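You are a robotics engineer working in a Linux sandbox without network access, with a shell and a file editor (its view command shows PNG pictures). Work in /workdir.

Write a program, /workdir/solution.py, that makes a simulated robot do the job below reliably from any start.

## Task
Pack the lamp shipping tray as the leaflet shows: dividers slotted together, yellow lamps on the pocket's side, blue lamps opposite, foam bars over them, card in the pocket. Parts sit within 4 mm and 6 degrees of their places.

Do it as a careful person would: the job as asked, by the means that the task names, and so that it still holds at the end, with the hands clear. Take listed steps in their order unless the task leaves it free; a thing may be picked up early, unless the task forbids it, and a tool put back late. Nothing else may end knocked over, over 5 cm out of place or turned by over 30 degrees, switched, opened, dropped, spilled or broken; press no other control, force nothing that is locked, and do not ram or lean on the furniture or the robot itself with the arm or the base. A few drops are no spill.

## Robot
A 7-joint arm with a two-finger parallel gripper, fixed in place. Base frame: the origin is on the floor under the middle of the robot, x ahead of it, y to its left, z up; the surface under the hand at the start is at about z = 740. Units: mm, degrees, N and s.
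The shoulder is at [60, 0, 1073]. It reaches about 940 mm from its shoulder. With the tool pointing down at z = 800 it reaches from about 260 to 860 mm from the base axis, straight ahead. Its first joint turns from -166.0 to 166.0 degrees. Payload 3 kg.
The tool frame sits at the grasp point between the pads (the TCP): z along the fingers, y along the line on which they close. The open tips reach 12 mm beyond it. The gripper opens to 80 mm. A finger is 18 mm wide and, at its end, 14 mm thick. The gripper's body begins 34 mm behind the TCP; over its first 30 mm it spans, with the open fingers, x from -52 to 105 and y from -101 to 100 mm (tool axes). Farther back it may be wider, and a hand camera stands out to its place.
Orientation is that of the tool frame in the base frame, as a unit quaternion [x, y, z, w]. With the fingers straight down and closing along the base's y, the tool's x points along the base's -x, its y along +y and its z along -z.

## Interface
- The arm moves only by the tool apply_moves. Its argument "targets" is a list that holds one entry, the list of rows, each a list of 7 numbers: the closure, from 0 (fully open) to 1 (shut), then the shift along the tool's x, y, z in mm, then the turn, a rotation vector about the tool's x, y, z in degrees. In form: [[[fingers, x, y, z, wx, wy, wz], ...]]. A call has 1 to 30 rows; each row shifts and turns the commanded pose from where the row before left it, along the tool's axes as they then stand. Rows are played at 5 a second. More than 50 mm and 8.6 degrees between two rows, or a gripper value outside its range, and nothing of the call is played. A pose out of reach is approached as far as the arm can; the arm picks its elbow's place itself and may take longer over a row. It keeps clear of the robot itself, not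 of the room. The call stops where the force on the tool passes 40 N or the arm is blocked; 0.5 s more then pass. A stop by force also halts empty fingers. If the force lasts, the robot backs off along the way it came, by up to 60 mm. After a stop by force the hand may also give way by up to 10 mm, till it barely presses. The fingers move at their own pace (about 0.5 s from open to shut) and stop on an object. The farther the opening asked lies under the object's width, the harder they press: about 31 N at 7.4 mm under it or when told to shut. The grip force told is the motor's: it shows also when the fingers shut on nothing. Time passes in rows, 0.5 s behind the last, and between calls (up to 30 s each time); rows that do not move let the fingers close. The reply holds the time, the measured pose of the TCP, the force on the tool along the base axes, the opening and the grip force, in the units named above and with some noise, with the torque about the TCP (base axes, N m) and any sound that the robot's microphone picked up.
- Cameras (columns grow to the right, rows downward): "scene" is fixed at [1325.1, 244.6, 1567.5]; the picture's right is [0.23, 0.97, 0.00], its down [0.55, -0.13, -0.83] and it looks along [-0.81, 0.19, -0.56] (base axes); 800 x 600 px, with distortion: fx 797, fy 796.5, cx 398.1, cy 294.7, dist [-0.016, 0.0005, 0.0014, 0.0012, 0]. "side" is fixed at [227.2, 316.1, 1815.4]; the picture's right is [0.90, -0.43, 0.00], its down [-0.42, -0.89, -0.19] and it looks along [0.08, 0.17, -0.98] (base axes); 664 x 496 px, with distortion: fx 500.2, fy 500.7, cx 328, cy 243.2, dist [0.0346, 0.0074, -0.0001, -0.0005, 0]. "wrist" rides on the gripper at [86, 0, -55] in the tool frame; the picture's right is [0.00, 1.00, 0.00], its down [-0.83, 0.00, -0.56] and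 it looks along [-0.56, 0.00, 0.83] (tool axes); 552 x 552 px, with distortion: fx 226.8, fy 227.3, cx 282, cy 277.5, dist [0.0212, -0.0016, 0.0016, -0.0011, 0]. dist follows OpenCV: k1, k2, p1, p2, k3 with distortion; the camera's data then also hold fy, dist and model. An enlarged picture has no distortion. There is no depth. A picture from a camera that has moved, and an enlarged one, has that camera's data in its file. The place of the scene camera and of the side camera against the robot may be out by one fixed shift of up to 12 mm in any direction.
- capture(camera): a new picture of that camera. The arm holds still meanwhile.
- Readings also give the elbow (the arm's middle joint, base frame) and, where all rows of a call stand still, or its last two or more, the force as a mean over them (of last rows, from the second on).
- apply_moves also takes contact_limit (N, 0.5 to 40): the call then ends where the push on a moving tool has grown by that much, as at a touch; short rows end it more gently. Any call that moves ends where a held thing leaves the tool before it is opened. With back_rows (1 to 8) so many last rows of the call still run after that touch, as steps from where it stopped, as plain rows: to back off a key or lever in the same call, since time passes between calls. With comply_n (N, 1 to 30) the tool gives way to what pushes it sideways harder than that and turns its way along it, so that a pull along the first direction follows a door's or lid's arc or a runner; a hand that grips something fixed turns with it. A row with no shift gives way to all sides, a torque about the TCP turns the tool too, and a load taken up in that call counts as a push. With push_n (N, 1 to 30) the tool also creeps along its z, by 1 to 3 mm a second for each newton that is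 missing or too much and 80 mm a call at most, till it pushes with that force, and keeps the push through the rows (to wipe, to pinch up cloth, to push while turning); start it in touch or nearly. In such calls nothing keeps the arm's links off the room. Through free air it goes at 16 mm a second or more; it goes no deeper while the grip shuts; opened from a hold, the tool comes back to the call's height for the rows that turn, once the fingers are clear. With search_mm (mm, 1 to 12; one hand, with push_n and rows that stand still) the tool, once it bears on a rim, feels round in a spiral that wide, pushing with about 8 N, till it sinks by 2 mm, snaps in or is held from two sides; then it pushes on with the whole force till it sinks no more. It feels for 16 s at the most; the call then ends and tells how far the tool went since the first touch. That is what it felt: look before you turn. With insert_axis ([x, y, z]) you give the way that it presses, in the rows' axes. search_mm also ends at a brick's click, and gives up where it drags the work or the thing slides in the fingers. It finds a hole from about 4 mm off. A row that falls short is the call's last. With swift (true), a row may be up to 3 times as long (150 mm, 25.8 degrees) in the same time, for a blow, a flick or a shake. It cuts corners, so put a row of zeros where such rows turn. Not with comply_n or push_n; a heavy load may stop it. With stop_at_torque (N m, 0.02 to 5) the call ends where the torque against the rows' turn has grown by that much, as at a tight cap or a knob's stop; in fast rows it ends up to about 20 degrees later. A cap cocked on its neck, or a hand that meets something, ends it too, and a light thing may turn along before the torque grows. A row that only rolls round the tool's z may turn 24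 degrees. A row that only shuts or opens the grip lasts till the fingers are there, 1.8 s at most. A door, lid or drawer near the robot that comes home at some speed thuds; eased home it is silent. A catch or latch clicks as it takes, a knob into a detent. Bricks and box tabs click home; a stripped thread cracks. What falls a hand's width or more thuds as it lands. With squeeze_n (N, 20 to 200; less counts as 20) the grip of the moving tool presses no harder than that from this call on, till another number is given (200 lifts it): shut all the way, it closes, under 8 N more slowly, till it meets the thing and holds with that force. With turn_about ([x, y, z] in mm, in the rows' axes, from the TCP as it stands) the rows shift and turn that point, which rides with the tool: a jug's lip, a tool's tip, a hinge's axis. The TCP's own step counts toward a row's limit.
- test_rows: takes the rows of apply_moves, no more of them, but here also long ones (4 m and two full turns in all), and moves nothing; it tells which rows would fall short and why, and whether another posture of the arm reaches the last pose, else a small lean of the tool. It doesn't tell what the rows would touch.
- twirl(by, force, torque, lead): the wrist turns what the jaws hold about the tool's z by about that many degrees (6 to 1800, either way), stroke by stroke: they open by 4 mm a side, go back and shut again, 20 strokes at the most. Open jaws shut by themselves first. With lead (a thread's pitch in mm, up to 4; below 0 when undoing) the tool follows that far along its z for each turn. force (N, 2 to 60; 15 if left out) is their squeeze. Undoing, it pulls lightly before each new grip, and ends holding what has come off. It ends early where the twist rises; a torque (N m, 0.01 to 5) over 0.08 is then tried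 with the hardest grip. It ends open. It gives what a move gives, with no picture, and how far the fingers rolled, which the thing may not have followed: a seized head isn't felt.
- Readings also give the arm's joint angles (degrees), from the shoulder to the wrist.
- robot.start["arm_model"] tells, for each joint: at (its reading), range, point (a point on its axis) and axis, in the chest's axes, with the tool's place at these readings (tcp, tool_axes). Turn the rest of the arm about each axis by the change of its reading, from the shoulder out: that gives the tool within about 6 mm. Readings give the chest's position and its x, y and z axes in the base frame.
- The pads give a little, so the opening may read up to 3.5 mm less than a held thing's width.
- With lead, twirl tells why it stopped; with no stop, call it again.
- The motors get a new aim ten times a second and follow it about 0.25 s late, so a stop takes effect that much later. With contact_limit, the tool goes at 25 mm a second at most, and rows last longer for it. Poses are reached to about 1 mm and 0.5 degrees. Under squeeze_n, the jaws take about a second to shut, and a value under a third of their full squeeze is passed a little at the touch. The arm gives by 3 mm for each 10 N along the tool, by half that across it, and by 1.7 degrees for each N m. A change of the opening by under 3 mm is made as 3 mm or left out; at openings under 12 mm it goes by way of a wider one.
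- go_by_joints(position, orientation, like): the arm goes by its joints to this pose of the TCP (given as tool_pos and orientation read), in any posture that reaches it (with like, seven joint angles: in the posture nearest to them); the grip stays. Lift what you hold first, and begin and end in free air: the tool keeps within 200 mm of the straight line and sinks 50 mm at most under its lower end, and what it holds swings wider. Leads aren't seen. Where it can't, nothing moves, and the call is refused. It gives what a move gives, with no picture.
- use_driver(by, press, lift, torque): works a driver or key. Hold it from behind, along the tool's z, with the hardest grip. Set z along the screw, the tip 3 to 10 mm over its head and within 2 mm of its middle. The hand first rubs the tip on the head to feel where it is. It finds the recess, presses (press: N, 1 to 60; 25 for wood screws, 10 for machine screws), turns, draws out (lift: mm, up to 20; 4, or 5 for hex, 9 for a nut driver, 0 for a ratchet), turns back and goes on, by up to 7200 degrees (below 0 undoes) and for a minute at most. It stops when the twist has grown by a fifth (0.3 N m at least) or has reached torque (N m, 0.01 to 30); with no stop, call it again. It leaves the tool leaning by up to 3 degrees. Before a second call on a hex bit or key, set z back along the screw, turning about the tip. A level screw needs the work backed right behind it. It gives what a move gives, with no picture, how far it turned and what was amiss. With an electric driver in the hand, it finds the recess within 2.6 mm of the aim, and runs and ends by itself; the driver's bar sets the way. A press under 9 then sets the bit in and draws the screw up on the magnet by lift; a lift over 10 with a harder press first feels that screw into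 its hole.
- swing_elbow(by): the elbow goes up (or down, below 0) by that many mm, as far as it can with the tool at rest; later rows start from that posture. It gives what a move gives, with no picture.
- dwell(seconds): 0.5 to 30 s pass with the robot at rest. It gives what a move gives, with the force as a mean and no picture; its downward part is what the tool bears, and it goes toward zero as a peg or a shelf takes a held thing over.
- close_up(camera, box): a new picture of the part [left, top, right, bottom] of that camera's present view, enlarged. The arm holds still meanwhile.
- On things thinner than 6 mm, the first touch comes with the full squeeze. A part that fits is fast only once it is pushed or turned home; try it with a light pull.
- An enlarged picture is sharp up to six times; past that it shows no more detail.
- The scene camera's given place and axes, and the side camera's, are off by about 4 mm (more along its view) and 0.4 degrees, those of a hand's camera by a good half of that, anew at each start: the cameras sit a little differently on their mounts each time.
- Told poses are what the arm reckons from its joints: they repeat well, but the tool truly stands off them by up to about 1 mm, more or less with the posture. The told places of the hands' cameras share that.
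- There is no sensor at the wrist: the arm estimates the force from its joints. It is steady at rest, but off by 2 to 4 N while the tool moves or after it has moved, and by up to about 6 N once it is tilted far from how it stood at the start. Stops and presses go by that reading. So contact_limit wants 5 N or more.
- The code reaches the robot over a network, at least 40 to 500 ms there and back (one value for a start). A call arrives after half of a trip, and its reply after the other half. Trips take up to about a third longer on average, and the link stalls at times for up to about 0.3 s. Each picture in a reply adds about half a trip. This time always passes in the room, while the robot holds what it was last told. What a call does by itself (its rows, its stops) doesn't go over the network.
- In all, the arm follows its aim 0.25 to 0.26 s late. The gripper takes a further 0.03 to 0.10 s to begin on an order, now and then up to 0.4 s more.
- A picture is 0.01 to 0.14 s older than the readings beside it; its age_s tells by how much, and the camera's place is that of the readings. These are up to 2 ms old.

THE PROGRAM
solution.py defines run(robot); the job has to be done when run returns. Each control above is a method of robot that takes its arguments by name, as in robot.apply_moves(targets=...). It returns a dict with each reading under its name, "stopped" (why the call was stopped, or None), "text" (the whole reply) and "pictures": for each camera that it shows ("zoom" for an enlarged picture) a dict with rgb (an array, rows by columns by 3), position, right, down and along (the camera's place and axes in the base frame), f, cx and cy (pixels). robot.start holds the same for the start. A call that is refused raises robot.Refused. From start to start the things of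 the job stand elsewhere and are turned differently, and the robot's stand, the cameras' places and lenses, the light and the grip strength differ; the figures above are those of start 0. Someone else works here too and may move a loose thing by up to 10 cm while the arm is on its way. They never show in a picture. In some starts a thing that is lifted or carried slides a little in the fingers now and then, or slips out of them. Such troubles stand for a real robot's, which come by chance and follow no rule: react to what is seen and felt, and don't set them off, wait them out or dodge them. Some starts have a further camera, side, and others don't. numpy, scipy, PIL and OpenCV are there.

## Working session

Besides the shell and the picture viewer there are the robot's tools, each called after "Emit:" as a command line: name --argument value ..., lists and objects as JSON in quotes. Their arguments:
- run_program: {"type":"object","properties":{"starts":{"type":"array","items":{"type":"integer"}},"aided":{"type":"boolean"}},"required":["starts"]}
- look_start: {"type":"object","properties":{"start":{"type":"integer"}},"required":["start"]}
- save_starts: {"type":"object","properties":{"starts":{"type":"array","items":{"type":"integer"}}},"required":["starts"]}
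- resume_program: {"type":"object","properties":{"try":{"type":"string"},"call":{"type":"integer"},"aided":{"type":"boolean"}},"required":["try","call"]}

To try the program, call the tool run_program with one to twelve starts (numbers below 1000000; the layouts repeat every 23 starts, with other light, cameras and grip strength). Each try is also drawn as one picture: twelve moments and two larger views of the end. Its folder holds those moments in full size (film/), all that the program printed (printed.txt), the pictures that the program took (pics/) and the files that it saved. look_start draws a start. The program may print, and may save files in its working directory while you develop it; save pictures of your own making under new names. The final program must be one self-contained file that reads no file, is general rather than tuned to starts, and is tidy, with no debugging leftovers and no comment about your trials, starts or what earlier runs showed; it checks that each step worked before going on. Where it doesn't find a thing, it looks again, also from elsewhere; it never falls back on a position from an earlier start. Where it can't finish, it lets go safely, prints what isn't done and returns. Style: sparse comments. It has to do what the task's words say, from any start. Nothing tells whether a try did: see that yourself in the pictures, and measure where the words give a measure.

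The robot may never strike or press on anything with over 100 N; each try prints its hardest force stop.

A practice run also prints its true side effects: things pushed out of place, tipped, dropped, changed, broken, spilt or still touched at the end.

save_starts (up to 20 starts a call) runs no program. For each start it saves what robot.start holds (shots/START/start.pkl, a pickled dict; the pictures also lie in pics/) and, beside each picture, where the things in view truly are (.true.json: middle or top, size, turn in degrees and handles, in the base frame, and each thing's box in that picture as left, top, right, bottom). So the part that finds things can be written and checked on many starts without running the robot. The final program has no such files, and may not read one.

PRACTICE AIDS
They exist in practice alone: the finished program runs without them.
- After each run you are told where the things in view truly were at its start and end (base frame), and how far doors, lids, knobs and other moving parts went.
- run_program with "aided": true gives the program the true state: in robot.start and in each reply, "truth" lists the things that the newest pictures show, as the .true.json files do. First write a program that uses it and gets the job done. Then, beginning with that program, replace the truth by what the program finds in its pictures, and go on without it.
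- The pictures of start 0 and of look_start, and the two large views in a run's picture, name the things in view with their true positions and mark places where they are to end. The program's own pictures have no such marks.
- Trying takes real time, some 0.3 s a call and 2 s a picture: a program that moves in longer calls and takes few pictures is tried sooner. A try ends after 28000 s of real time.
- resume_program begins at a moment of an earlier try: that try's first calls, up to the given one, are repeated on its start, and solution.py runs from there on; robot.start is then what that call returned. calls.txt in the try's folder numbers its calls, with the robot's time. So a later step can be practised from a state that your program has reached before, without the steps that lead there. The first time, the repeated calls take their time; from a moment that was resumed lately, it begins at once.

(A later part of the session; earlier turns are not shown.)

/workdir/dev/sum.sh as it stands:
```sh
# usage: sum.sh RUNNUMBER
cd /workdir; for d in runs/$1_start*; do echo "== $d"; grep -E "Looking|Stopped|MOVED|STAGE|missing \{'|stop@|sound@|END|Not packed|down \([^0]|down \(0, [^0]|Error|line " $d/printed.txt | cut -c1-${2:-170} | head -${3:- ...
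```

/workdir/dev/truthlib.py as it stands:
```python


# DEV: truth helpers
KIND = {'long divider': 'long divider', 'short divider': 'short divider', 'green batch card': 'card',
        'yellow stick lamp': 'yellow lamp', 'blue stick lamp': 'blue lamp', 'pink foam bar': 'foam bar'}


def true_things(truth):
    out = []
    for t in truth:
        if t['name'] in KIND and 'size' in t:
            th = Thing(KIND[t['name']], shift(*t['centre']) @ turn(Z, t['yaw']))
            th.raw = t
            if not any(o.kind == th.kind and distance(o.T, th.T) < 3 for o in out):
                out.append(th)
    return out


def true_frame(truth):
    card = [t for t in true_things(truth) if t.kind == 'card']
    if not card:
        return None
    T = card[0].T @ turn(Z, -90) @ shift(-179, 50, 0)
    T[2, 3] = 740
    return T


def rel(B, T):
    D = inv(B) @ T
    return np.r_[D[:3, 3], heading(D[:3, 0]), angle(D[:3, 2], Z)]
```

Emit:
run_program --starts '[80,81,83,84]'

```text
start 80: the program ran to its end; ended at 711 s after 428 calls; force stops 0; side effects: none; picture: runs/035_start80/film.png
truly, at the start (base frame, mm): long divider middle [744.0, -322.0, 765.0], turned 8.0 degrees; short divider middle [720.0, -182.0, 771.0], turned 0.0 degrees; short divider middle [720.0, -215.0, 771.0], turned 0.0 degrees; short divider middle [720.0, -248.0, 771.0], turned 0.0 degrees; green batch card middle [720.0, -149.0, 783.0], turned 0.0 degrees; yellow stick lamp middle [586.0, 174.0, 797.0], turned 145.0 degrees; yellow stick lamp middle [650.0, 178.0, 797.0], turned 27.0 degrees; yellow stick lamp middle [895.0, 178.0, 797.0], turned 124.0 degrees; yellow stick lamp middle [702.0, 394.0, 797.0], turned -62.0 degrees; pink foam bar middle [557.0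, 24.0, 749.0], turned -99.0 degrees; blue stick lamp middle [554.0, 345.0, 797.0], turned -13.0 degrees; blue stick lamp middle [626.0, 382.0, 797.0], turned 117.0 degrees; blue stick lamp middle [870.0, 362.0, 797.0], turned -176.0 degrees; blue stick lamp middle [792.0, 361.0, 797.0], turned -90.0 degrees; pink foam bar middle [639.0, 30.0, 749.0], turned -90.0 degrees; yellow lead middle [668.0, 465.0, 743.0]
truly, at the end (base frame, mm): long divider middle [770.0, 31.0, 799.0], turned 90.0 degrees; short divider middle [770.0, -23.0, 799.0], turned 0.0 degrees; short divider middle [770.0, 31.0, 799.0], turned 0.0 degrees; short divider middle [770.0, 85.0, 799.0], turned 0.0 degrees; green batch card middle [693.0, 83.0, 802.0], turned 90.0 degrees; yellow stick lamp middle [738.0, 57.0, 803.0], turned 145.0 degrees; yellow stick lamp middle [738.0, -51.0, 803.0], turned 27.0 degrees; yellow stick lamp middle [738.0, 4.0, 803.0], turned -176.0 degrees; yellow stick lamp middle [737.0, 112.0, 803.0], turned -62.0 degrees; pink foam bar middle [805.0, 30.0, 833.0], turned -90.0 degrees; blue stick lamp middle [803.0, 112.0, 803.0], turned -13.0 degrees; blue stick lamp middle [803.0, 3.0, 803.0], turned 117.0 degrees; blue stick lamp middle [804.0, 57.0, 803.0], turned -117.0 degrees; blue stick lamp middle [804.0, -50.0, 803.0], turned 15.0 degrees; pink foam bar middle [738.0, 30.0, 833.0], turned 90.0 degrees; lamp shipping tray middle [767.0, 31.0, 775.0], turned -90.0 degrees

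start 81: the program ran to its end; ended at 822 s after 438 calls; force stops 0; side effects: none; picture: runs/035_start81/film.png
truly, at the start (base frame, mm): long divider middle [620.0, 238.0, 765.0], turned 52.0 degrees; short divider middle [496.0, 310.0, 771.0], turned 45.0 degrees; short divider middle [520.0, 286.0, 771.0], turned 45.0 degrees; short divider middle [543.0, 263.0, 771.0], turned 45.0 degrees; green batch card middle [473.0, 333.0, 783.0], turned 45.0 degrees; yellow stick lamp middle [103.0, 474.0, 797.0], turned -145.0 degrees; yellow stick lamp middle [208.0, 801.0, 797.0], turned 76.0 degrees; yellow stick lamp middle [278.0, 815.0, 797.0], turned 92.0 degrees; yellow stick lamp middle [68.0, 700.0, 797.0], turned -161.0 degrees; pink foam bar middle [244.0, 329.0, 749.0], turned -49.0 degrees; blue stick lamp middle [14.0, 482.0, 797.0], turned 95.0 degrees; blue stick lamp middle [39.0, 643.0, 797.0], turned 151.0 degrees; blue stick lamp middle [179.0, 671.0, 805.0], turned -45.0 degrees; blue stick lamp middle [163.0, 762.0, 797.0], turned -153.0 degrees; pink foam bar middle [289.0, 402.0, 749.0], turned -45.0 degrees; lamp shipping tray middle [379.0, 492.0, 775.0], turned -45.0 degrees
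truly, at the end (base frame, mm): long divider middle [381.0, 496.0, 799.0], turned 135.0 degrees; short divider middle [342.0, 533.0, 799.0], turned 45.0 degrees; short divider middle [419.0, 457.0, 799.0], turned 45.0 degrees; short divider middle [381.0, 495.0, 799.0], turned 45.0 degrees; green batch card middle [288.0, 478.0, 802.0], turned 135.0 degrees; yellow stick lamp middle [301.0, 529.0, 803.0], turned -84.0 degrees; yellow stick lamp middle [339.0, 490.0, 803.0], turned 1.0 degrees; yellow stick lamp middle [378.0, 453.0, 803.0], turned 13.0 degrees; yellow stick lamp middle [416.0, 414.0, 803.0], turned -162.0 degrees; pink foam bar middle [405.0, 519.0, 833.0], turned -45.0 degrees; blue stick lamp middle [385.0, 538.0, 803.0], turned 109.0 degrees; blue stick lamp middle [425.0, 500.0, 803.0], turned 151.0 degrees; blue stick lamp middle [348.0, 576.0, 803.0], turned -45.0 degrees; blue stick lamp middle [463.0, 462.0, 803.0], turned -108.0 degrees; pink foam bar middle [358.0, 472.0, 833.0], turned 135.0 degrees; lamp shipping tray middle [379.0, 493.0, 775.0], turned -45.0 degrees

start 83: the program ran to its end; ended at 814 s after 399 calls; force stops 0; side effects: none; picture: runs/035_start83/film.png
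truly, at the start (base frame, mm): long divider middle [662.0, -316.0, 765.0], turned -5.0 degrees; short divider middle [670.0, -182.0, 771.0], turned 0.0 degrees; short divider middle [670.0, -215.0, 771.0], turned 0.0 degrees; short divider middle [670.0, -248.0, 771.0], turned 0.0 degrees; green batch card middle [670.0, -149.0, 783.0], turned 0.0 degrees; yellow stick lamp middle [493.0, 240.0, 797.0], turned -175.0 degrees; yellow stick lamp middle [496.0, 84.0, 797.0], turned -172.0 degrees; yellow stick lamp middle [507.0, 327.0, 797.0], turned 8.0 degrees; yellow stick lamp middle [845.0, 195.0, 797.0], turned 178.0 degrees; pink foam bar middle [493.0, -85.0, 749.0], turned -91.0 degrees; blue stick lamp middle [552.0, 408.0, 797.0], turned 2.0 degrees; blue stick lamp middle [619.0, 387.0, 797.0], turned 23.0 degrees; blue stick lamp middle [724.0, 384.0, 797.0], turned 49.0 degrees; blue stick lamp middle [763.0, 298.0, 805.0], turned -90.0 degrees; pink foam bar middle [568.0, 13.0, 749.0], turned -87.0 degrees; yellow lead middle [618.0, 465.0, 743.0]
truly, at the end (base frame, mm): long divider middle [721.0, 31.0, 799.0], turned 90.0 degrees; short divider middle [720.0, -23.0, 799.0], turned 0.0 degrees; short divider middle [721.0, 32.0, 799.0], turned 0.0 degrees; short divider middle [720.0, 84.0, 799.0], turned 0.0 degrees; green batch card middle [643.0, 85.0, 802.0], turned 90.0 degrees; yellow stick lamp middle [688.0, 4.0, 803.0], turned -175.0 degrees; yellow stick lamp middle [688.0, 58.0, 803.0], turned -97.0 degrees; yellow stick lamp middle [687.0, 113.0, 803.0], turned 7.0 degrees; yellow stick lamp middle [688.0, -51.0, 803.0], turned -108.0 degrees; pink foam bar middle [754.0, 31.0, 833.0], turned -90.0 degrees; blue stick lamp middle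 [754.0, 112.0, 803.0], turned 3.0 degrees; blue stick lamp middle [753.0, 4.0, 803.0], turned 23.0 degrees; blue stick lamp middle [753.0, 57.0, 803.0], turned 34.0 degrees; blue stick lamp middle [754.0, -50.0, 803.0], turned -135.0 degrees; pink foam bar middle [688.0, 30.0, 833.0], turned -90.0 degrees; lamp shipping tray middle [717.0, 31.0, 775.0], turned -90.0 degrees

start 84: the program ran to its end; ended at 666 s after 389 calls; force stops 0; side effects: none; picture: runs/035_start84/film.png
truly, at the start (base frame, mm): long divider middle [690.0, 159.0, 765.0], turned 40.0 degrees; short divider middle [567.0, 239.0, 771.0], turned 45.0 degrees; short divider middle [590.0, 216.0, 771.0], turned 45.0 degrees; short divider middle [614.0, 192.0, 771.0], turned 45.0 degrees; green batch card middle [544.0, 262.0, 783.0], turned 45.0 degrees; yellow stick lamp middle [388.0, 667.0, 797.0], turned 67.0 degrees; yellow stick lamp middle [97.0, 475.0, 797.0], turned -6.0 degrees; yellow stick lamp middle [112.0, 577.0, 797.0], turned 55.0 degrees; yellow stick lamp middle [139.0, 642.0, 797.0], turned -154.0 degrees; pink foam bar middle [216.0, 329.0, 749.0], turned 127.0 degrees; blue stick lamp middle [213.0, 667.0, 797.0], turned -170.0 degrees; blue stick lamp middle [206.0, 556.0, 805.0], turned -45.0 degrees; blue stick lamp middle [400.0, 788.0, 797.0], turned -82.0 degrees; blue stick lamp middle [293.0, 644.0, 805.0], turned -45.0 degrees; pink foam bar middle [333.0, 325.0, 749.0], turned -45.0 degrees; lamp shipping tray middle [450.0, 422.0, 775.0], turned -45.0 degrees
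truly, at the end (base frame, mm): long divider middle [453.0, 424.0, 799.0], turned 135.0 degrees; short divider middle [415.0, 462.0, 799.0], turned 45.0 degrees; short divider middle [491.0, 386.0, 799.0], turned 45.0 degrees; short divider middle [453.0, 425.0, 799.0], turned 45.0 degrees; green batch card middle [359.0, 408.0, 802.0], turned 135.0 degrees; yellow stick lamp middle [373.0, 458.0, 803.0], turned 67.0 degrees; yellow stick lamp middle [411.0, 419.0, 803.0], turned -6.0 degrees; yellow stick lamp middle [487.0, 343.0, 803.0], turned 55.0 degrees; yellow stick lamp middle [449.0, 381.0, 803.0], turned -169.0 degrees; pink foam bar middle [477.0, 448.0, 833.0], turned 135.0 degrees; blue stick lamp middle [495.0, 429.0, 803.0], turned -169.0 degrees; blue stick lamp middle [419.0, 505.0, 803.0], turned -45.0 degrees; blue stick lamp middle [457.0, 466.0, 803.0], turned 23.0 degrees; blue stick lamp middle [534.0, 391.0, 803.0], turned -90.0 degrees; pink foam bar middle [429.0, 401.0, 833.0], turned -45.0 degrees; lamp shipping tray middle [450.0, 422.0, 775.0], turned -45.0 degrees
```

```bash
cd /workdir; sh dev/sum.sh 035 150 16
```

```text
== runs/035_start80
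   down (-2.5, 0) aim -3 height 18.5 [1.5 3.4 1.6] 30.8
   down (2.5, 0) aim -3 height -0.4 [ 1.  -0.9  1.6] 30.8
blue lamp STAGE cost 87 G [ 0.  0. 32.] [-0. 42.  0.] from [-332.  101.   57.  -60.    0.] to [-340. -130.   57.   -0.    0.] [call 202 p36 t338 real 
   down (-2.5, 0) aim -3 height -0.6 [-0.7  1.   5.6] 30.8
foam bar STAGE cost 70 G [-54.   0.   6.] [-9.  9. 90.] from [  -0. -131.    9. -180.    0.] to [ 240. -220.    9.  180.    0.] [call 358 p63 t595 rea
END [call 428 p72 t711 real 377 cpu 97 378MB]
== runs/035_start81
   stop@77: stopped in row 7: the held thing left the tool; the commanded pose is  [-0.2 -3.4  0.4]
   sound@77: ['heard: thud']
Looking again: stopped in row 7: the held thing left the tool; the commanded pose is now the measured one
   down (-2.5, 0) aim -3 height 0.8 [-0.1 -2.   1.4] 3.5
foam bar STAGE cost 118 G [-54.   0.   9.] [ 28. -28.  87.] from [  -0. -131.    9.   -0.    0.] to [ -80. -219.    9.  180.    0.] [call 374 p68 t696
END [call 438 p77 t822 real 411 cpu 115 440MB]
== runs/035_start83
foam bar STAGE cost 55 G [0. 0. 6.] [-0. -0. 90.] from [  17. -152.    9. -177.    0.] to [-100. -220.    9.  180.    0.] [call 330 p59 t676 real 333 
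END [call 399 p68 t814 real 377 cpu 94 362MB]
== runs/035_start84
   MOVED by [-27.5 -12.6   0.    0.    0. ] 
foam bar STAGE cost 110 G [0. 0. 6.] [-0. -0. 90.] from [ -14. -155.    9.  180.    0.] to [ 160. -180.    9.  180.    0.] [call 323 p61 t558 real 316
END [call 389 p70 t666 real 355 cpu 91 355MB]
```

```bash
cd /workdir && ls && ls src dev && wc -l src/*.py && cat dev/mk.sh
```

```text
bak
dev
pics
runs
shots
solution.py
src
start0
v
dev:
aided_job.py
base.py
cal1.py
cal2.py
col.py
drop.py
dsum.sh
e1.py
e2.py
e3.py
e4.py
ed.py
ex1.py
ex2.py
fit0.py
fix0.npy
g1.py
g10.py
g11.py
g12.py
g2.py
g3.py
g4.py
g5.py
g6.py
g7.py
g8.py
g9.py
lampeval.py
lay.py
lay2.py
leaf.py
lib.py
m1.py
m2.py
m3.py
m4.py
m5.py
m6.py
m7.py
m8.py
m9.py
mc.py
mk.sh
mk_aided.sh
mkdrop.sh
mont.py
off.py
only1.py
p1.py
p2.py
p3.py
p4.py
p5.py
p6.py
plantest.py
q1.py
q10.py
q11.py
q2.py
q3.py
q4.py
q5.py
q6.py
q7.py
q8.py
q9.py
r1.py
r2.py
r3.py
r4.py
r5.py
r6.py
r7.py
sag.py
spy.py
stockeval.py
sum.sh
t1.py
t2.py
tr.py
truthlib.py
util.py

src:
a_base.py
b_arm.py
c_plan.py
d_cam.py
e_fit.py
f_find.py
g_job.py
  132 src/a_base.py
  122 src/b_arm.py
  480 src/c_plan.py
  186 src/d_cam.py
  318 src/e_fit.py
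  245 src/f_find.py
  467 src/g_job.py
 1950 total
cd /workdir
if [ "$1" = final ]; then cat src/*.py | grep -v '#D$' > solution.py; else cat src/*.py dev/truthlib.py dev/spy.py $2 > solution.py; fi
python3 -c "import ast;ast.parse(open('/workdir/solution.py').read())"; wc -l solution.py
```

```bash
cd /workdir && sh dev/mk.sh final && cp solution.py bak/final_ctx9a.py && sed -n 1,480p solution.py
```

```text
1924 solution.py
"""Packs the lamp shipping tray in the leaflet's order. Units: mm, degrees, N."""
import collections
import copy
import functools
import itertools

import cv2
import numpy as np
from scipy.ndimage import binary_opening, gaussian_filter1d
from scipy.optimize import least_squares
from scipy.spatial import cKDTree
from scipy.spatial.transform import Rotation

X, Y, Z = np.eye(3)

# Length, thickness and height of each part as it sits in the tray.
SIZE = {'long divider': (227, 4, 50), 'short divider': (143, 4, 50),
        'blue lamp': (32, 32, 114), 'yellow lamp': (32, 32, 114),
        'foam bar': (212, 47, 18), 'card': (60, 2, 75)}
LAMPS = ('blue lamp', 'yellow lamp')
DIVIDERS = ('long divider', 'short divider')
PLATES = (*DIVIDERS, 'card')

# The tray's frame: origin on the bench under its middle, x along it, the pocket towards -y.
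RIM = 70
TRAY_OUTER, TRAY_INNER = (118.5, 76.5), (107.8, 65.8)
RACK_HALF, STAND_HALF = (58, 118), (84.5, 70)
GROOVES = (-54, 0, 54)
CELLS = (-81, -27, 27, 81)
PLACES = {'long divider': [(0, 0, 59)],
          'short divider': [(x, 0, 59) for x in GROOVES],
          'blue lamp': [(x, 33, 63) for x in CELLS],
          'yellow lamp': [(x, -33, 63) for x in CELLS],
          'foam bar': [(0, 33, 93), (0, -33, 93)],
          'card': [(-55, -78.4, 62.5)]}
# Heights over a part's place: from where it is felt down, below which it has entered, where it is let go.
ENTRY = {'long divider': 60, 'short divider': 60, 'blue lamp': 38, 'yellow lamp': 38, 'foam bar': 46, 'card': 52}
ENTERED = {'long divider': 31, 'short divider': 31, 'blue lamp': 12, 'yellow lamp': 12, 'foam bar': 36, 'card': 24}
DROP = {'foam bar': 3, 'card': 14}


class Trouble(Exception):
    """A step did not work; the job looks again and retries."""


# ---------------------------------------------------------------- geometry

def pose(p=(0, 0, 0), R=np.eye(3)):
    T = np.eye(4)
    T[:3, :3], T[:3, 3] = R, p
    return T


def shift(x=0., y=0., z=0.):
    return pose((x, y, z))


def turn(axis, degrees=1.):
    return pose(R=Rotation.from_rotvec(np.multiply(axis, degrees), degrees=True).as_matrix())


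def inv(T):
    return pose(-T[:3, :3].T @ T[:3, 3], T[:3, :3].T)


def put(T, points):
    return np.asarray(points, float) @ T[:3, :3].T + T[:3, 3]


def unit(v):
    return v / np.maximum(np.linalg.norm(v, axis=-1, keepdims=True), 1e-9)


def dot(u, v):
    return np.sum(u * v, axis=-1)


def wrap(degrees):
    return (degrees + 180) % 360 - 180


def raised(T, dz):
    return shift(z=dz) @ T


def moved(T, by):
    return shift(*by) @ T


def distance(A, B):
    return float(np.linalg.norm(A[:3, 3] - B[:3, 3]))


def angle(u, v):
    return float(np.degrees(np.arccos(np.clip(u @ v, -1, 1))))


def swung(T, u, v):
    """T turned about its own origin by the least turn that takes u to v."""
    return pose(T[:3, 3], turn(unit(np.cross(u, v)), angle(u, v))[:3, :3] @ T[:3, :3])


def heading(v):
    return float(np.degrees(np.arctan2(v[1], v[0])))


def rotvec(R):
    return Rotation.from_matrix(R).as_rotvec(degrees=True)


def turn_between(A, B):
    return float(np.degrees(np.arccos(np.clip((np.sum(A[:3, :3] * B[:3, :3]) - 1) / 2, -1, 1))))


def lattice(*axes):
    return np.array(list(itertools.product(*axes)), float)


def span(a, b, step):
    return np.linspace(a, b, max(2, int(np.ceil(abs(b - a) / step)) + 1))


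def corners(size):
    return lattice(*[(-s / 2, s / 2) for s in size])


FINGERS_DOWN = turn(X, 180)


def fingers_down(azimuth, lean=0.):
    """The tool with its x towards the azimuth, then leant about the closing line."""
    return turn(Z, azimuth) @ FINGERS_DOWN @ turn(Y, lean)


# ---------------------------------------------------------------- the arm

SHOULDER = np.array([60., 0., 1073.])
UPPER_ARM, FOREARM, WRIST_OFFSET, WRIST_TO_TCP = 326.6, 392.8, 88., 207.
FOREARM_BEND = np.radians(12.13)
REACH = 715.
ROLLS = np.radians(np.arange(-200., 111., 2.))


def posture(T):
    """The elbow-up posture for a tool pose, or None if it is out of reach."""
    x, y, z, p = T[:3].T
    out = np.sin(ROLLS)[:, None] * y - np.cos(ROLLS)[:, None] * x
    wrist = p - WRIST_TO_TCP * z - WRIST_OFFSET * out
    d = wrist - SHOULDER
    stretch = np.linalg.norm(d, axis=1)
    s = np.minimum(stretch, UPPER_ARM + FOREARM)
    pitch = np.arccos(d[:, 2] / stretch) + FOREARM_BEND + np.arccos(
        np.clip((s * s + FOREARM ** 2 - UPPER_ARM ** 2) / (2 * s * FOREARM), -1, 1))
    ahead = unit(d * [1, 1, 0])
    forearm = np.sin(pitch)[:, None] * ahead + np.cos(pitch)[:, None] * Z
    hinge = np.cross(out, z)
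    skew = abs(dot(hinge, forearm))
    side = np.cross(Z, ahead)
    twist = np.degrees(np.arctan2(dot(np.cross(side, hinge), forearm), dot(hinge, side)))
    bend = np.degrees(np.arctan2(np.cross(hinge, forearm) @ z, forearm @ z))
    bent = (skew < .03) & (abs(twist) < 140) & (bend > 5) & (bend < 170)
    straight = (skew < .14) & (abs(twist) < 40) & (abs(bend) < 24)  # a small swing of the elbow does the rest
    able = (bent | straight) & (stretch > 250) & (stretch < REACH) & (d[:, 0] > -400)
    if not able.any():
        return None
    k = np.argmin(np.where(able, abs(twist) + 200 * skew, np.inf))
    return dict(twist=twist[k], bend=bend[k], roll=np.degrees(ROLLS[k]), stretch=stretch[k],
                wrist=wrist[k], forearm=forearm[k])


def lean_and_azimuth(T):
    z = T[:3, 2]
    lean = unit(np.cross(-Z, z)) * angle(-Z, z)
    return lean, heading((turn(-lean) @ T)[:3, 0])


def blend(A, B, step=45., swing=8., ease=False):
    """Poses from A to B in a straight line, turning the way that the last joint allows."""
    (lean_a, az_a), (lean_b, az_b) = lean_and_azimuth(A), lean_and_azimuth(B)
    sweep = wrap(az_b - az_a)
    if abs(sweep) > 15:
        rest_a, rest_b = (heading(T[:3, 3] - SHOULDER) + 225 for T in (A, B))
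        sweep = wrap(az_b - rest_b) - wrap(az_a - rest_a) + wrap(rest_b - rest_a)
    n = int(max(1, np.ceil(distance(A, B) / step),
                np.ceil(np.hypot(sweep, np.linalg.norm(lean_b - lean_a)) / swing)))
    weights = np.r_[.25, .6, np.ones(n - 1), .6, .25] if ease and n > 1 else np.ones(n)
    return [shift(*(A[:3, 3] + t * (B[:3, 3] - A[:3, 3])))
            @ turn(lean_a + t * (lean_b - lean_a)) @ fingers_down(az_a + t * sweep)
            for t in np.cumsum(weights) / weights.sum()]


class Arm:
    def __init__(self, robot):
        self.robot = robot
        self.closure = 0.
        self.read(robot.start)

    def read(self, reply):
        self.T = pose(reply['tool_pos'], Rotation.from_quat(reply['orientation']).as_matrix())
        self.width, self.squeeze = reply['grip_width'], reply['grip_force']
        self.joints = reply['joint angles']
        self.force = np.array(reply['wrist_force'])
        return reply['stopped']

    def command(self, control, **arguments):
        """Runs one of the robot's controls; returns why it was stopped or refused, or None."""
        try:
            return self.read(control(**arguments))
        except self.robot.Refused as refusal:
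            return str(refusal)

    def follow(self, poses, **options):
        """Goes through the poses; returns why it stopped early, or None."""
        steps = [inv(A) @ B for A, B in zip([self.T] + poses, poses)]
        rows = [[self.closure, *S[:3, 3].tolist(), *rotvec(S[:3, :3]).tolist()] for S in steps]
        for k in range(0, len(rows), 30):
            stopped = self.command(self.robot.apply_moves, targets=[rows[k:k + 30]], **options)
            goal = poses[k:k + 30][-1]
            if stopped or distance(self.T, goal) > 15 or turn_between(self.T, goal) > 6:
                return stopped or 'the arm fell short'
        return None

    def move(self, goal, step=45., **options):
        return self.follow(blend(self.T, goal, step), **options)

    def feel(self, goal, limit=8., step=4.):
        """A slow move that ends at a touch; tells whether it touched."""
        return self.move(goal, step, contact_limit=limit) is not None

    def settle(self, goal, within=.4):
        for _ in range(3):
            if distance(self.T, goal) < within and turn_between(self.T, goal) < .7 * within:
                break
            if self.move(goal):
                break

    def grip(self, width):
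        self.closure = float(np.clip(1 - width / 80, 0, 1))
        if 'force' in (self.follow([self.T] * 2) or ''):  # such a stop halts the fingers too
            self.follow([self.T] * 2)

    def lift_elbow(self):
        if abs(self.joints[2]) > 30 and abs(self.joints[1]) > 12:
            self.command(self.robot.swing_elbow, by=200)

    @property
    def wound(self):
        return abs(self.joints[2]) > 80 or abs(self.joints[4]) > 110

    def unwind(self, T):
        """Goes to a pose in free air, in the arm's plain posture."""
        plain = [heading(T[:3, 3] - SHOULDER), 0, 0, 120, 0, 60, -45]
        self.command(self.robot.go_by_joints, position=T[:3, 3].tolist(), like=plain,
                     orientation=Rotation.from_matrix(T[:3, :3]).as_quat().tolist())


# ---------------------------------------------------------------- room for the hand

def box_points(low, high, step=6.):
    grid = lattice(*[span(a, b, step) for a, b in zip(low, high)])
    return grid[(np.isclose(grid, low) | np.isclose(grid, high)).any(axis=1)]


def ring(radius, z, n=16):
    a = np.arange(n) * 2 * np.pi / n
    return np.stack([radius * np.cos(a), radius * np.sin(a), np.full(n, z)], axis=1)


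def skin(kind):
    if kind in LAMPS:
        return np.vstack([ring(16, z) for z in span(-57, 46, 8)] + [ring(13, 52), ring(6, 57)])
    half = np.array(SIZE[kind]) / 2
    return box_points(-half, half)


SKINS = {kind: skin(kind) for kind in SIZE}
TRAY_SKIN = np.vstack([box_points((-118.5, y0, 4), (118.5, y1, RIM))
                       for y0, y1 in ((-76.5, -65.8), (65.8, 76.5))]
                      + [box_points((x0, -66, 4), (x1, 66, RIM))
                         for x0, x1 in ((-118.5, -107.8), (107.8, 118.5))]
                      + [box_points((-92, -86, 20), (-18, -77, 63))]
                      + [box_points((x - 18, y - 14, 0), (x + 18, y + 14, 16))
                         for x in (-115, 115) for y in (-76, 76)])
CUBE = lattice((0, 1), (0, 1), (0, 1))
WRIST_BOX = np.array([[[-50.] * 3, [50.] * 3]])
ROBOT_STAND = box_points((-200, -120, 690), (165, 220, 745), 20)


def hand_boxes(width):
    """Five boxes round the gripper's body and the camera, then the fingers from their tips up."""
    boxes = [((-22, -101, -64), (22, 101, -34)), ((-32, -101, -126), (32, 101, -54)),
             ((-52, -20, -92), (0, 20, -41)), ((0, -18, -110), (114, 18, -44)),
             ((-50, -50, -262), (50, 50, -126))]
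    h = width / 2
    for x, thick, z0, z1 in ((9, 14, -7, 12), (10, 19, -16, -7), (11, 26, -34, -16)):
        boxes += [((-x, h, z0), (x, h + thick, z1)), ((-x, -h - thick, z0), (x, -h, z1))]
    return np.array(boxes, float)


def box_corners(boxes):
    return (boxes[:, :1] + CUBE * np.diff(boxes, axis=1)).reshape(-1, 3)


def own_box(kind):
    return np.array([[-.5], [.5]]) * SIZE[kind]


def gap(points, T, boxes, far=16.):
    """The least distance from the points to the boxes at pose T; below 0 inside them."""
    low, high = boxes.min(axis=(0, 1)) - far, boxes.max(axis=(0, 1)) + far
    bounds = put(T, low + CUBE * (high - low))
    for k in (2, 0, 1):
        points = points[(points[:, k] > bounds[:, k].min()) & (points[:, k] < bounds[:, k].max())]
    q = put(inv(T), points)
    q = q[((q > low) & (q < high)).all(axis=1), None]
    d = np.maximum(boxes[:, 0] - q, q - boxes[:, 1])
    inside = np.minimum(d.max(axis=2), 0)
    return float((np.linalg.norm(np.maximum(d, 0), axis=2) + inside).min(initial=far))


class Thing:
    def __init__(self, kind, T, views=()):
        self.kind, self.T, self.views = kind, T, list(views)

    @property
    def tilt(self):
        return angle(self.T[:3, 2], Z)

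    def points(self):
        return put(self.T, SKINS[self.kind])


class Bench:
    """What is known of the bench. Its frame lies under the tray, with -y towards the robot."""

    def __init__(self, T):
        self.T = self.tray = T
        self.things = []
        self.stand = self.rack = None
        self.sheets, self.fixtures, self.clutter = [], [], np.zeros((0, 3))
        self.failed_grasps = []
        self.front = -500

    @property
    def top(self):
        return self.T[2, 3]

    def places(self, kind):
        yaw = 90 if kind == 'short divider' else 0
        return [self.tray @ shift(*p) @ turn(Z, yaw) for p in PLACES[kind]]

    def sits(self, thing, place, within=3.5, degrees=5.):
        along = angle(thing.T[:3, 0], place[:3, 0]) if thing.kind not in LAMPS else 0
        return (distance(thing.T, place) < within and thing.tilt < degrees
                and min(along, 180 - along) < degrees)

    def vacant(self, kind):
        return [place for place in self.places(kind)
                if not any(t.kind == kind and self.sits(t, place) for t in self.things)]

    def loose(self, kind):
        return [t for t in self.things
                if t.kind == kind and not any(self.sits(t, place) for place in self.places(kind))]

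    def over_tray(self, thing):
        return (abs(put(inv(self.tray), thing.points())[:, :2]) < TRAY_INNER).all(axis=1).any()

    def solids(self, but=None):
        return [*self.fixtures, put(self.tray, TRAY_SKIN), *(t.points() for t in self.things if t is not but)]

    def obstacles(self, but=None):
        edge = put(self.T, lattice(span(-600, 700, 8), [self.front], (0, -15, -30)))
        return np.vstack([*self.solids(but), *self.sheets, self.clutter, edge, ROBOT_STAND])

    def above_top(self, points):
        """How far the points keep from the bench top, over it or in front of it."""
        q = put(inv(self.T), points)
        return float(np.maximum(q[:, 2], self.front - q[:, 1]).min())


class Room:
    """Judges poses of the hand against everything but the thing that it is to take."""

    def __init__(self, bench, thing=None):
        self.bench, self.points, self.prices = bench, bench.obstacles(thing), {}

    def gap(self, T, boxes):
        return min(gap(self.points, T, group) for group in (boxes[:5], boxes[5:]))

    def clearance(self, T, width):
        boxes = hand_boxes(width)
        body, tips = (self.bench.above_top(put(T, box_corners(part))) for part in (boxes[:5], boxes[5:7]))
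        return min(self.gap(T, boxes), tips + 8, body) if min(body, tips) > 0 else -1

    def wrist_room(self, q):
        links = [q['wrist'] - back * q['forearm'] for back in (0, 90)]
        return min(min(gap(self.points, shift(*p), WRIST_BOX) for p in links), self.bench.above_top(links) - 65)

    def price(self, T, width):
        """What speaks against a pose of the hand; infinite if it cannot be taken."""
        key = (T.tobytes(), width)
        if key not in self.prices:
            self.prices[key] = self.assess(T, width)
        return self.prices[key]

    def assess(self, T, width):
        if ((q := posture(T)) is None or (room := self.clearance(T, width)) < 1.5
                or (room := min(room, self.wrist_room(q))) < 1.5 or posture(raised(T, 110)) is None):
            return np.inf
        failures = sum(distance(T, F) < 10 and np.allclose(T[:3, :3], F[:3, :3], atol=.15)
                       for F in self.bench.failed_grasps)
        strain = (max(0, q['stretch'] - 690, (430 - q['stretch']) / 4) + .3 * max(0, abs(q['roll'] + 45) - 115)
                  + .2 * max(0, abs(q['twist']) - 70) + 2 * max(0, 7 - q['bend']))
        return 50 * failures + .4 * max(0, 12 - room) ** 2 + strain

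    def route(self, start, goal, width, load=None):
        """Poses that lead up, across and down again, or None."""
        def lowest(T):
            points = put(T, box_corners(hand_boxes(width)))
            if load:
                points = np.vstack([points, put(T @ inv(load[1]), corners(SIZE[load[0]]))])
            return points[:, 2].min()

        def free(poses):
            last = None
            for T in poses:
                q, room = posture(T), self.gap(T, hand_boxes(width))
                if load:
                    room = min(room, gap(self.points, T @ inv(load[1]), own_box(load[0])[None]))
                if room < 8 or q is None or self.wrist_room(q) < 0:
                    return False
                if last and max(abs(q[joint] - last[joint]) for joint in ('roll', 'twist')) > 35:
                    return False
                last = q
            return True

        hubs = [put(self.bench.T, (x, y, 0)) for x, y in ((0, -170), (-200, -100), (200, -170))]
        detours = [None, *itertools.product(hubs, (.5, 0, 1))]
        for extra, detour in itertools.product((0, 50, 110, 170), detours):
            height = self.bench.top + CRUISE + extra
            stops = [raised(T, max(0, height - lowest(T))) for T in (start, goal)]
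            if detour:
                direct = [stops[0], *blend(*stops)]
                middle = direct[round(detour[1] * (len(direct) - 1))].copy()
                middle[:2, 3] = detour[0][:2]
                stops.insert(1, middle)
            if free(T for P, Q in zip(stops, stops[1:]) for T in blend(P, Q, 25)):
                stops = [start, *stops, goal]
                return [T for P, Q in zip(stops, stops[1:]) if not np.allclose(P, Q, atol=.01)
                        for T in blend(P, Q, ease=True)]
        return None

    def carries(self, plan):
        G = plan.hold.G
        return self.route(plan.source @ G, plan.above @ G, plan.hold.width, (plan.thing.kind, G)) is not None


# ---------------------------------------------------------------- ways to hold the parts

CRUISE = 145


class Hold:
    """The tool's pose in a part's frame and the openings for it. Short: how much sooner the tips may touch down."""

    def __init__(self, G, width, spare, cost, final=True, shut=0., short=0., slides=False):
        self.G, self.width, self.cost, self.final = G, width, cost, final
        self.shut, self.short, self.slides = shut, short, slides
        self.approach, self.release = width + 2 * spare, width + (4 if shut else 7)


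def grips(kind):
    _, thick, height = SIZE[kind]
    found = []
    if kind in LAMPS:
        leans = (0, 12, 22, 32, -15, -30, *np.outer((1, -1), (42, 55, 68, 80, 90, 110, 130, 150)).ravel(), 180)
        for lean, (z, dislike), spare, shallow in itertools.product(
                leans, ((32, 0), (38, 18), (5, 12), (-12, 24), (-43, 40)), (12, 6, 3.5), (0, 6)):
            G = shift(-shallow * np.sign(lean), 0, z) @ fingers_down(0, lean)
            if gap(SKINS[kind], G, hand_boxes(0)[:5]) > 4 and (not shallow or (50 < abs(lean) < 140 and spare < 12)):
```

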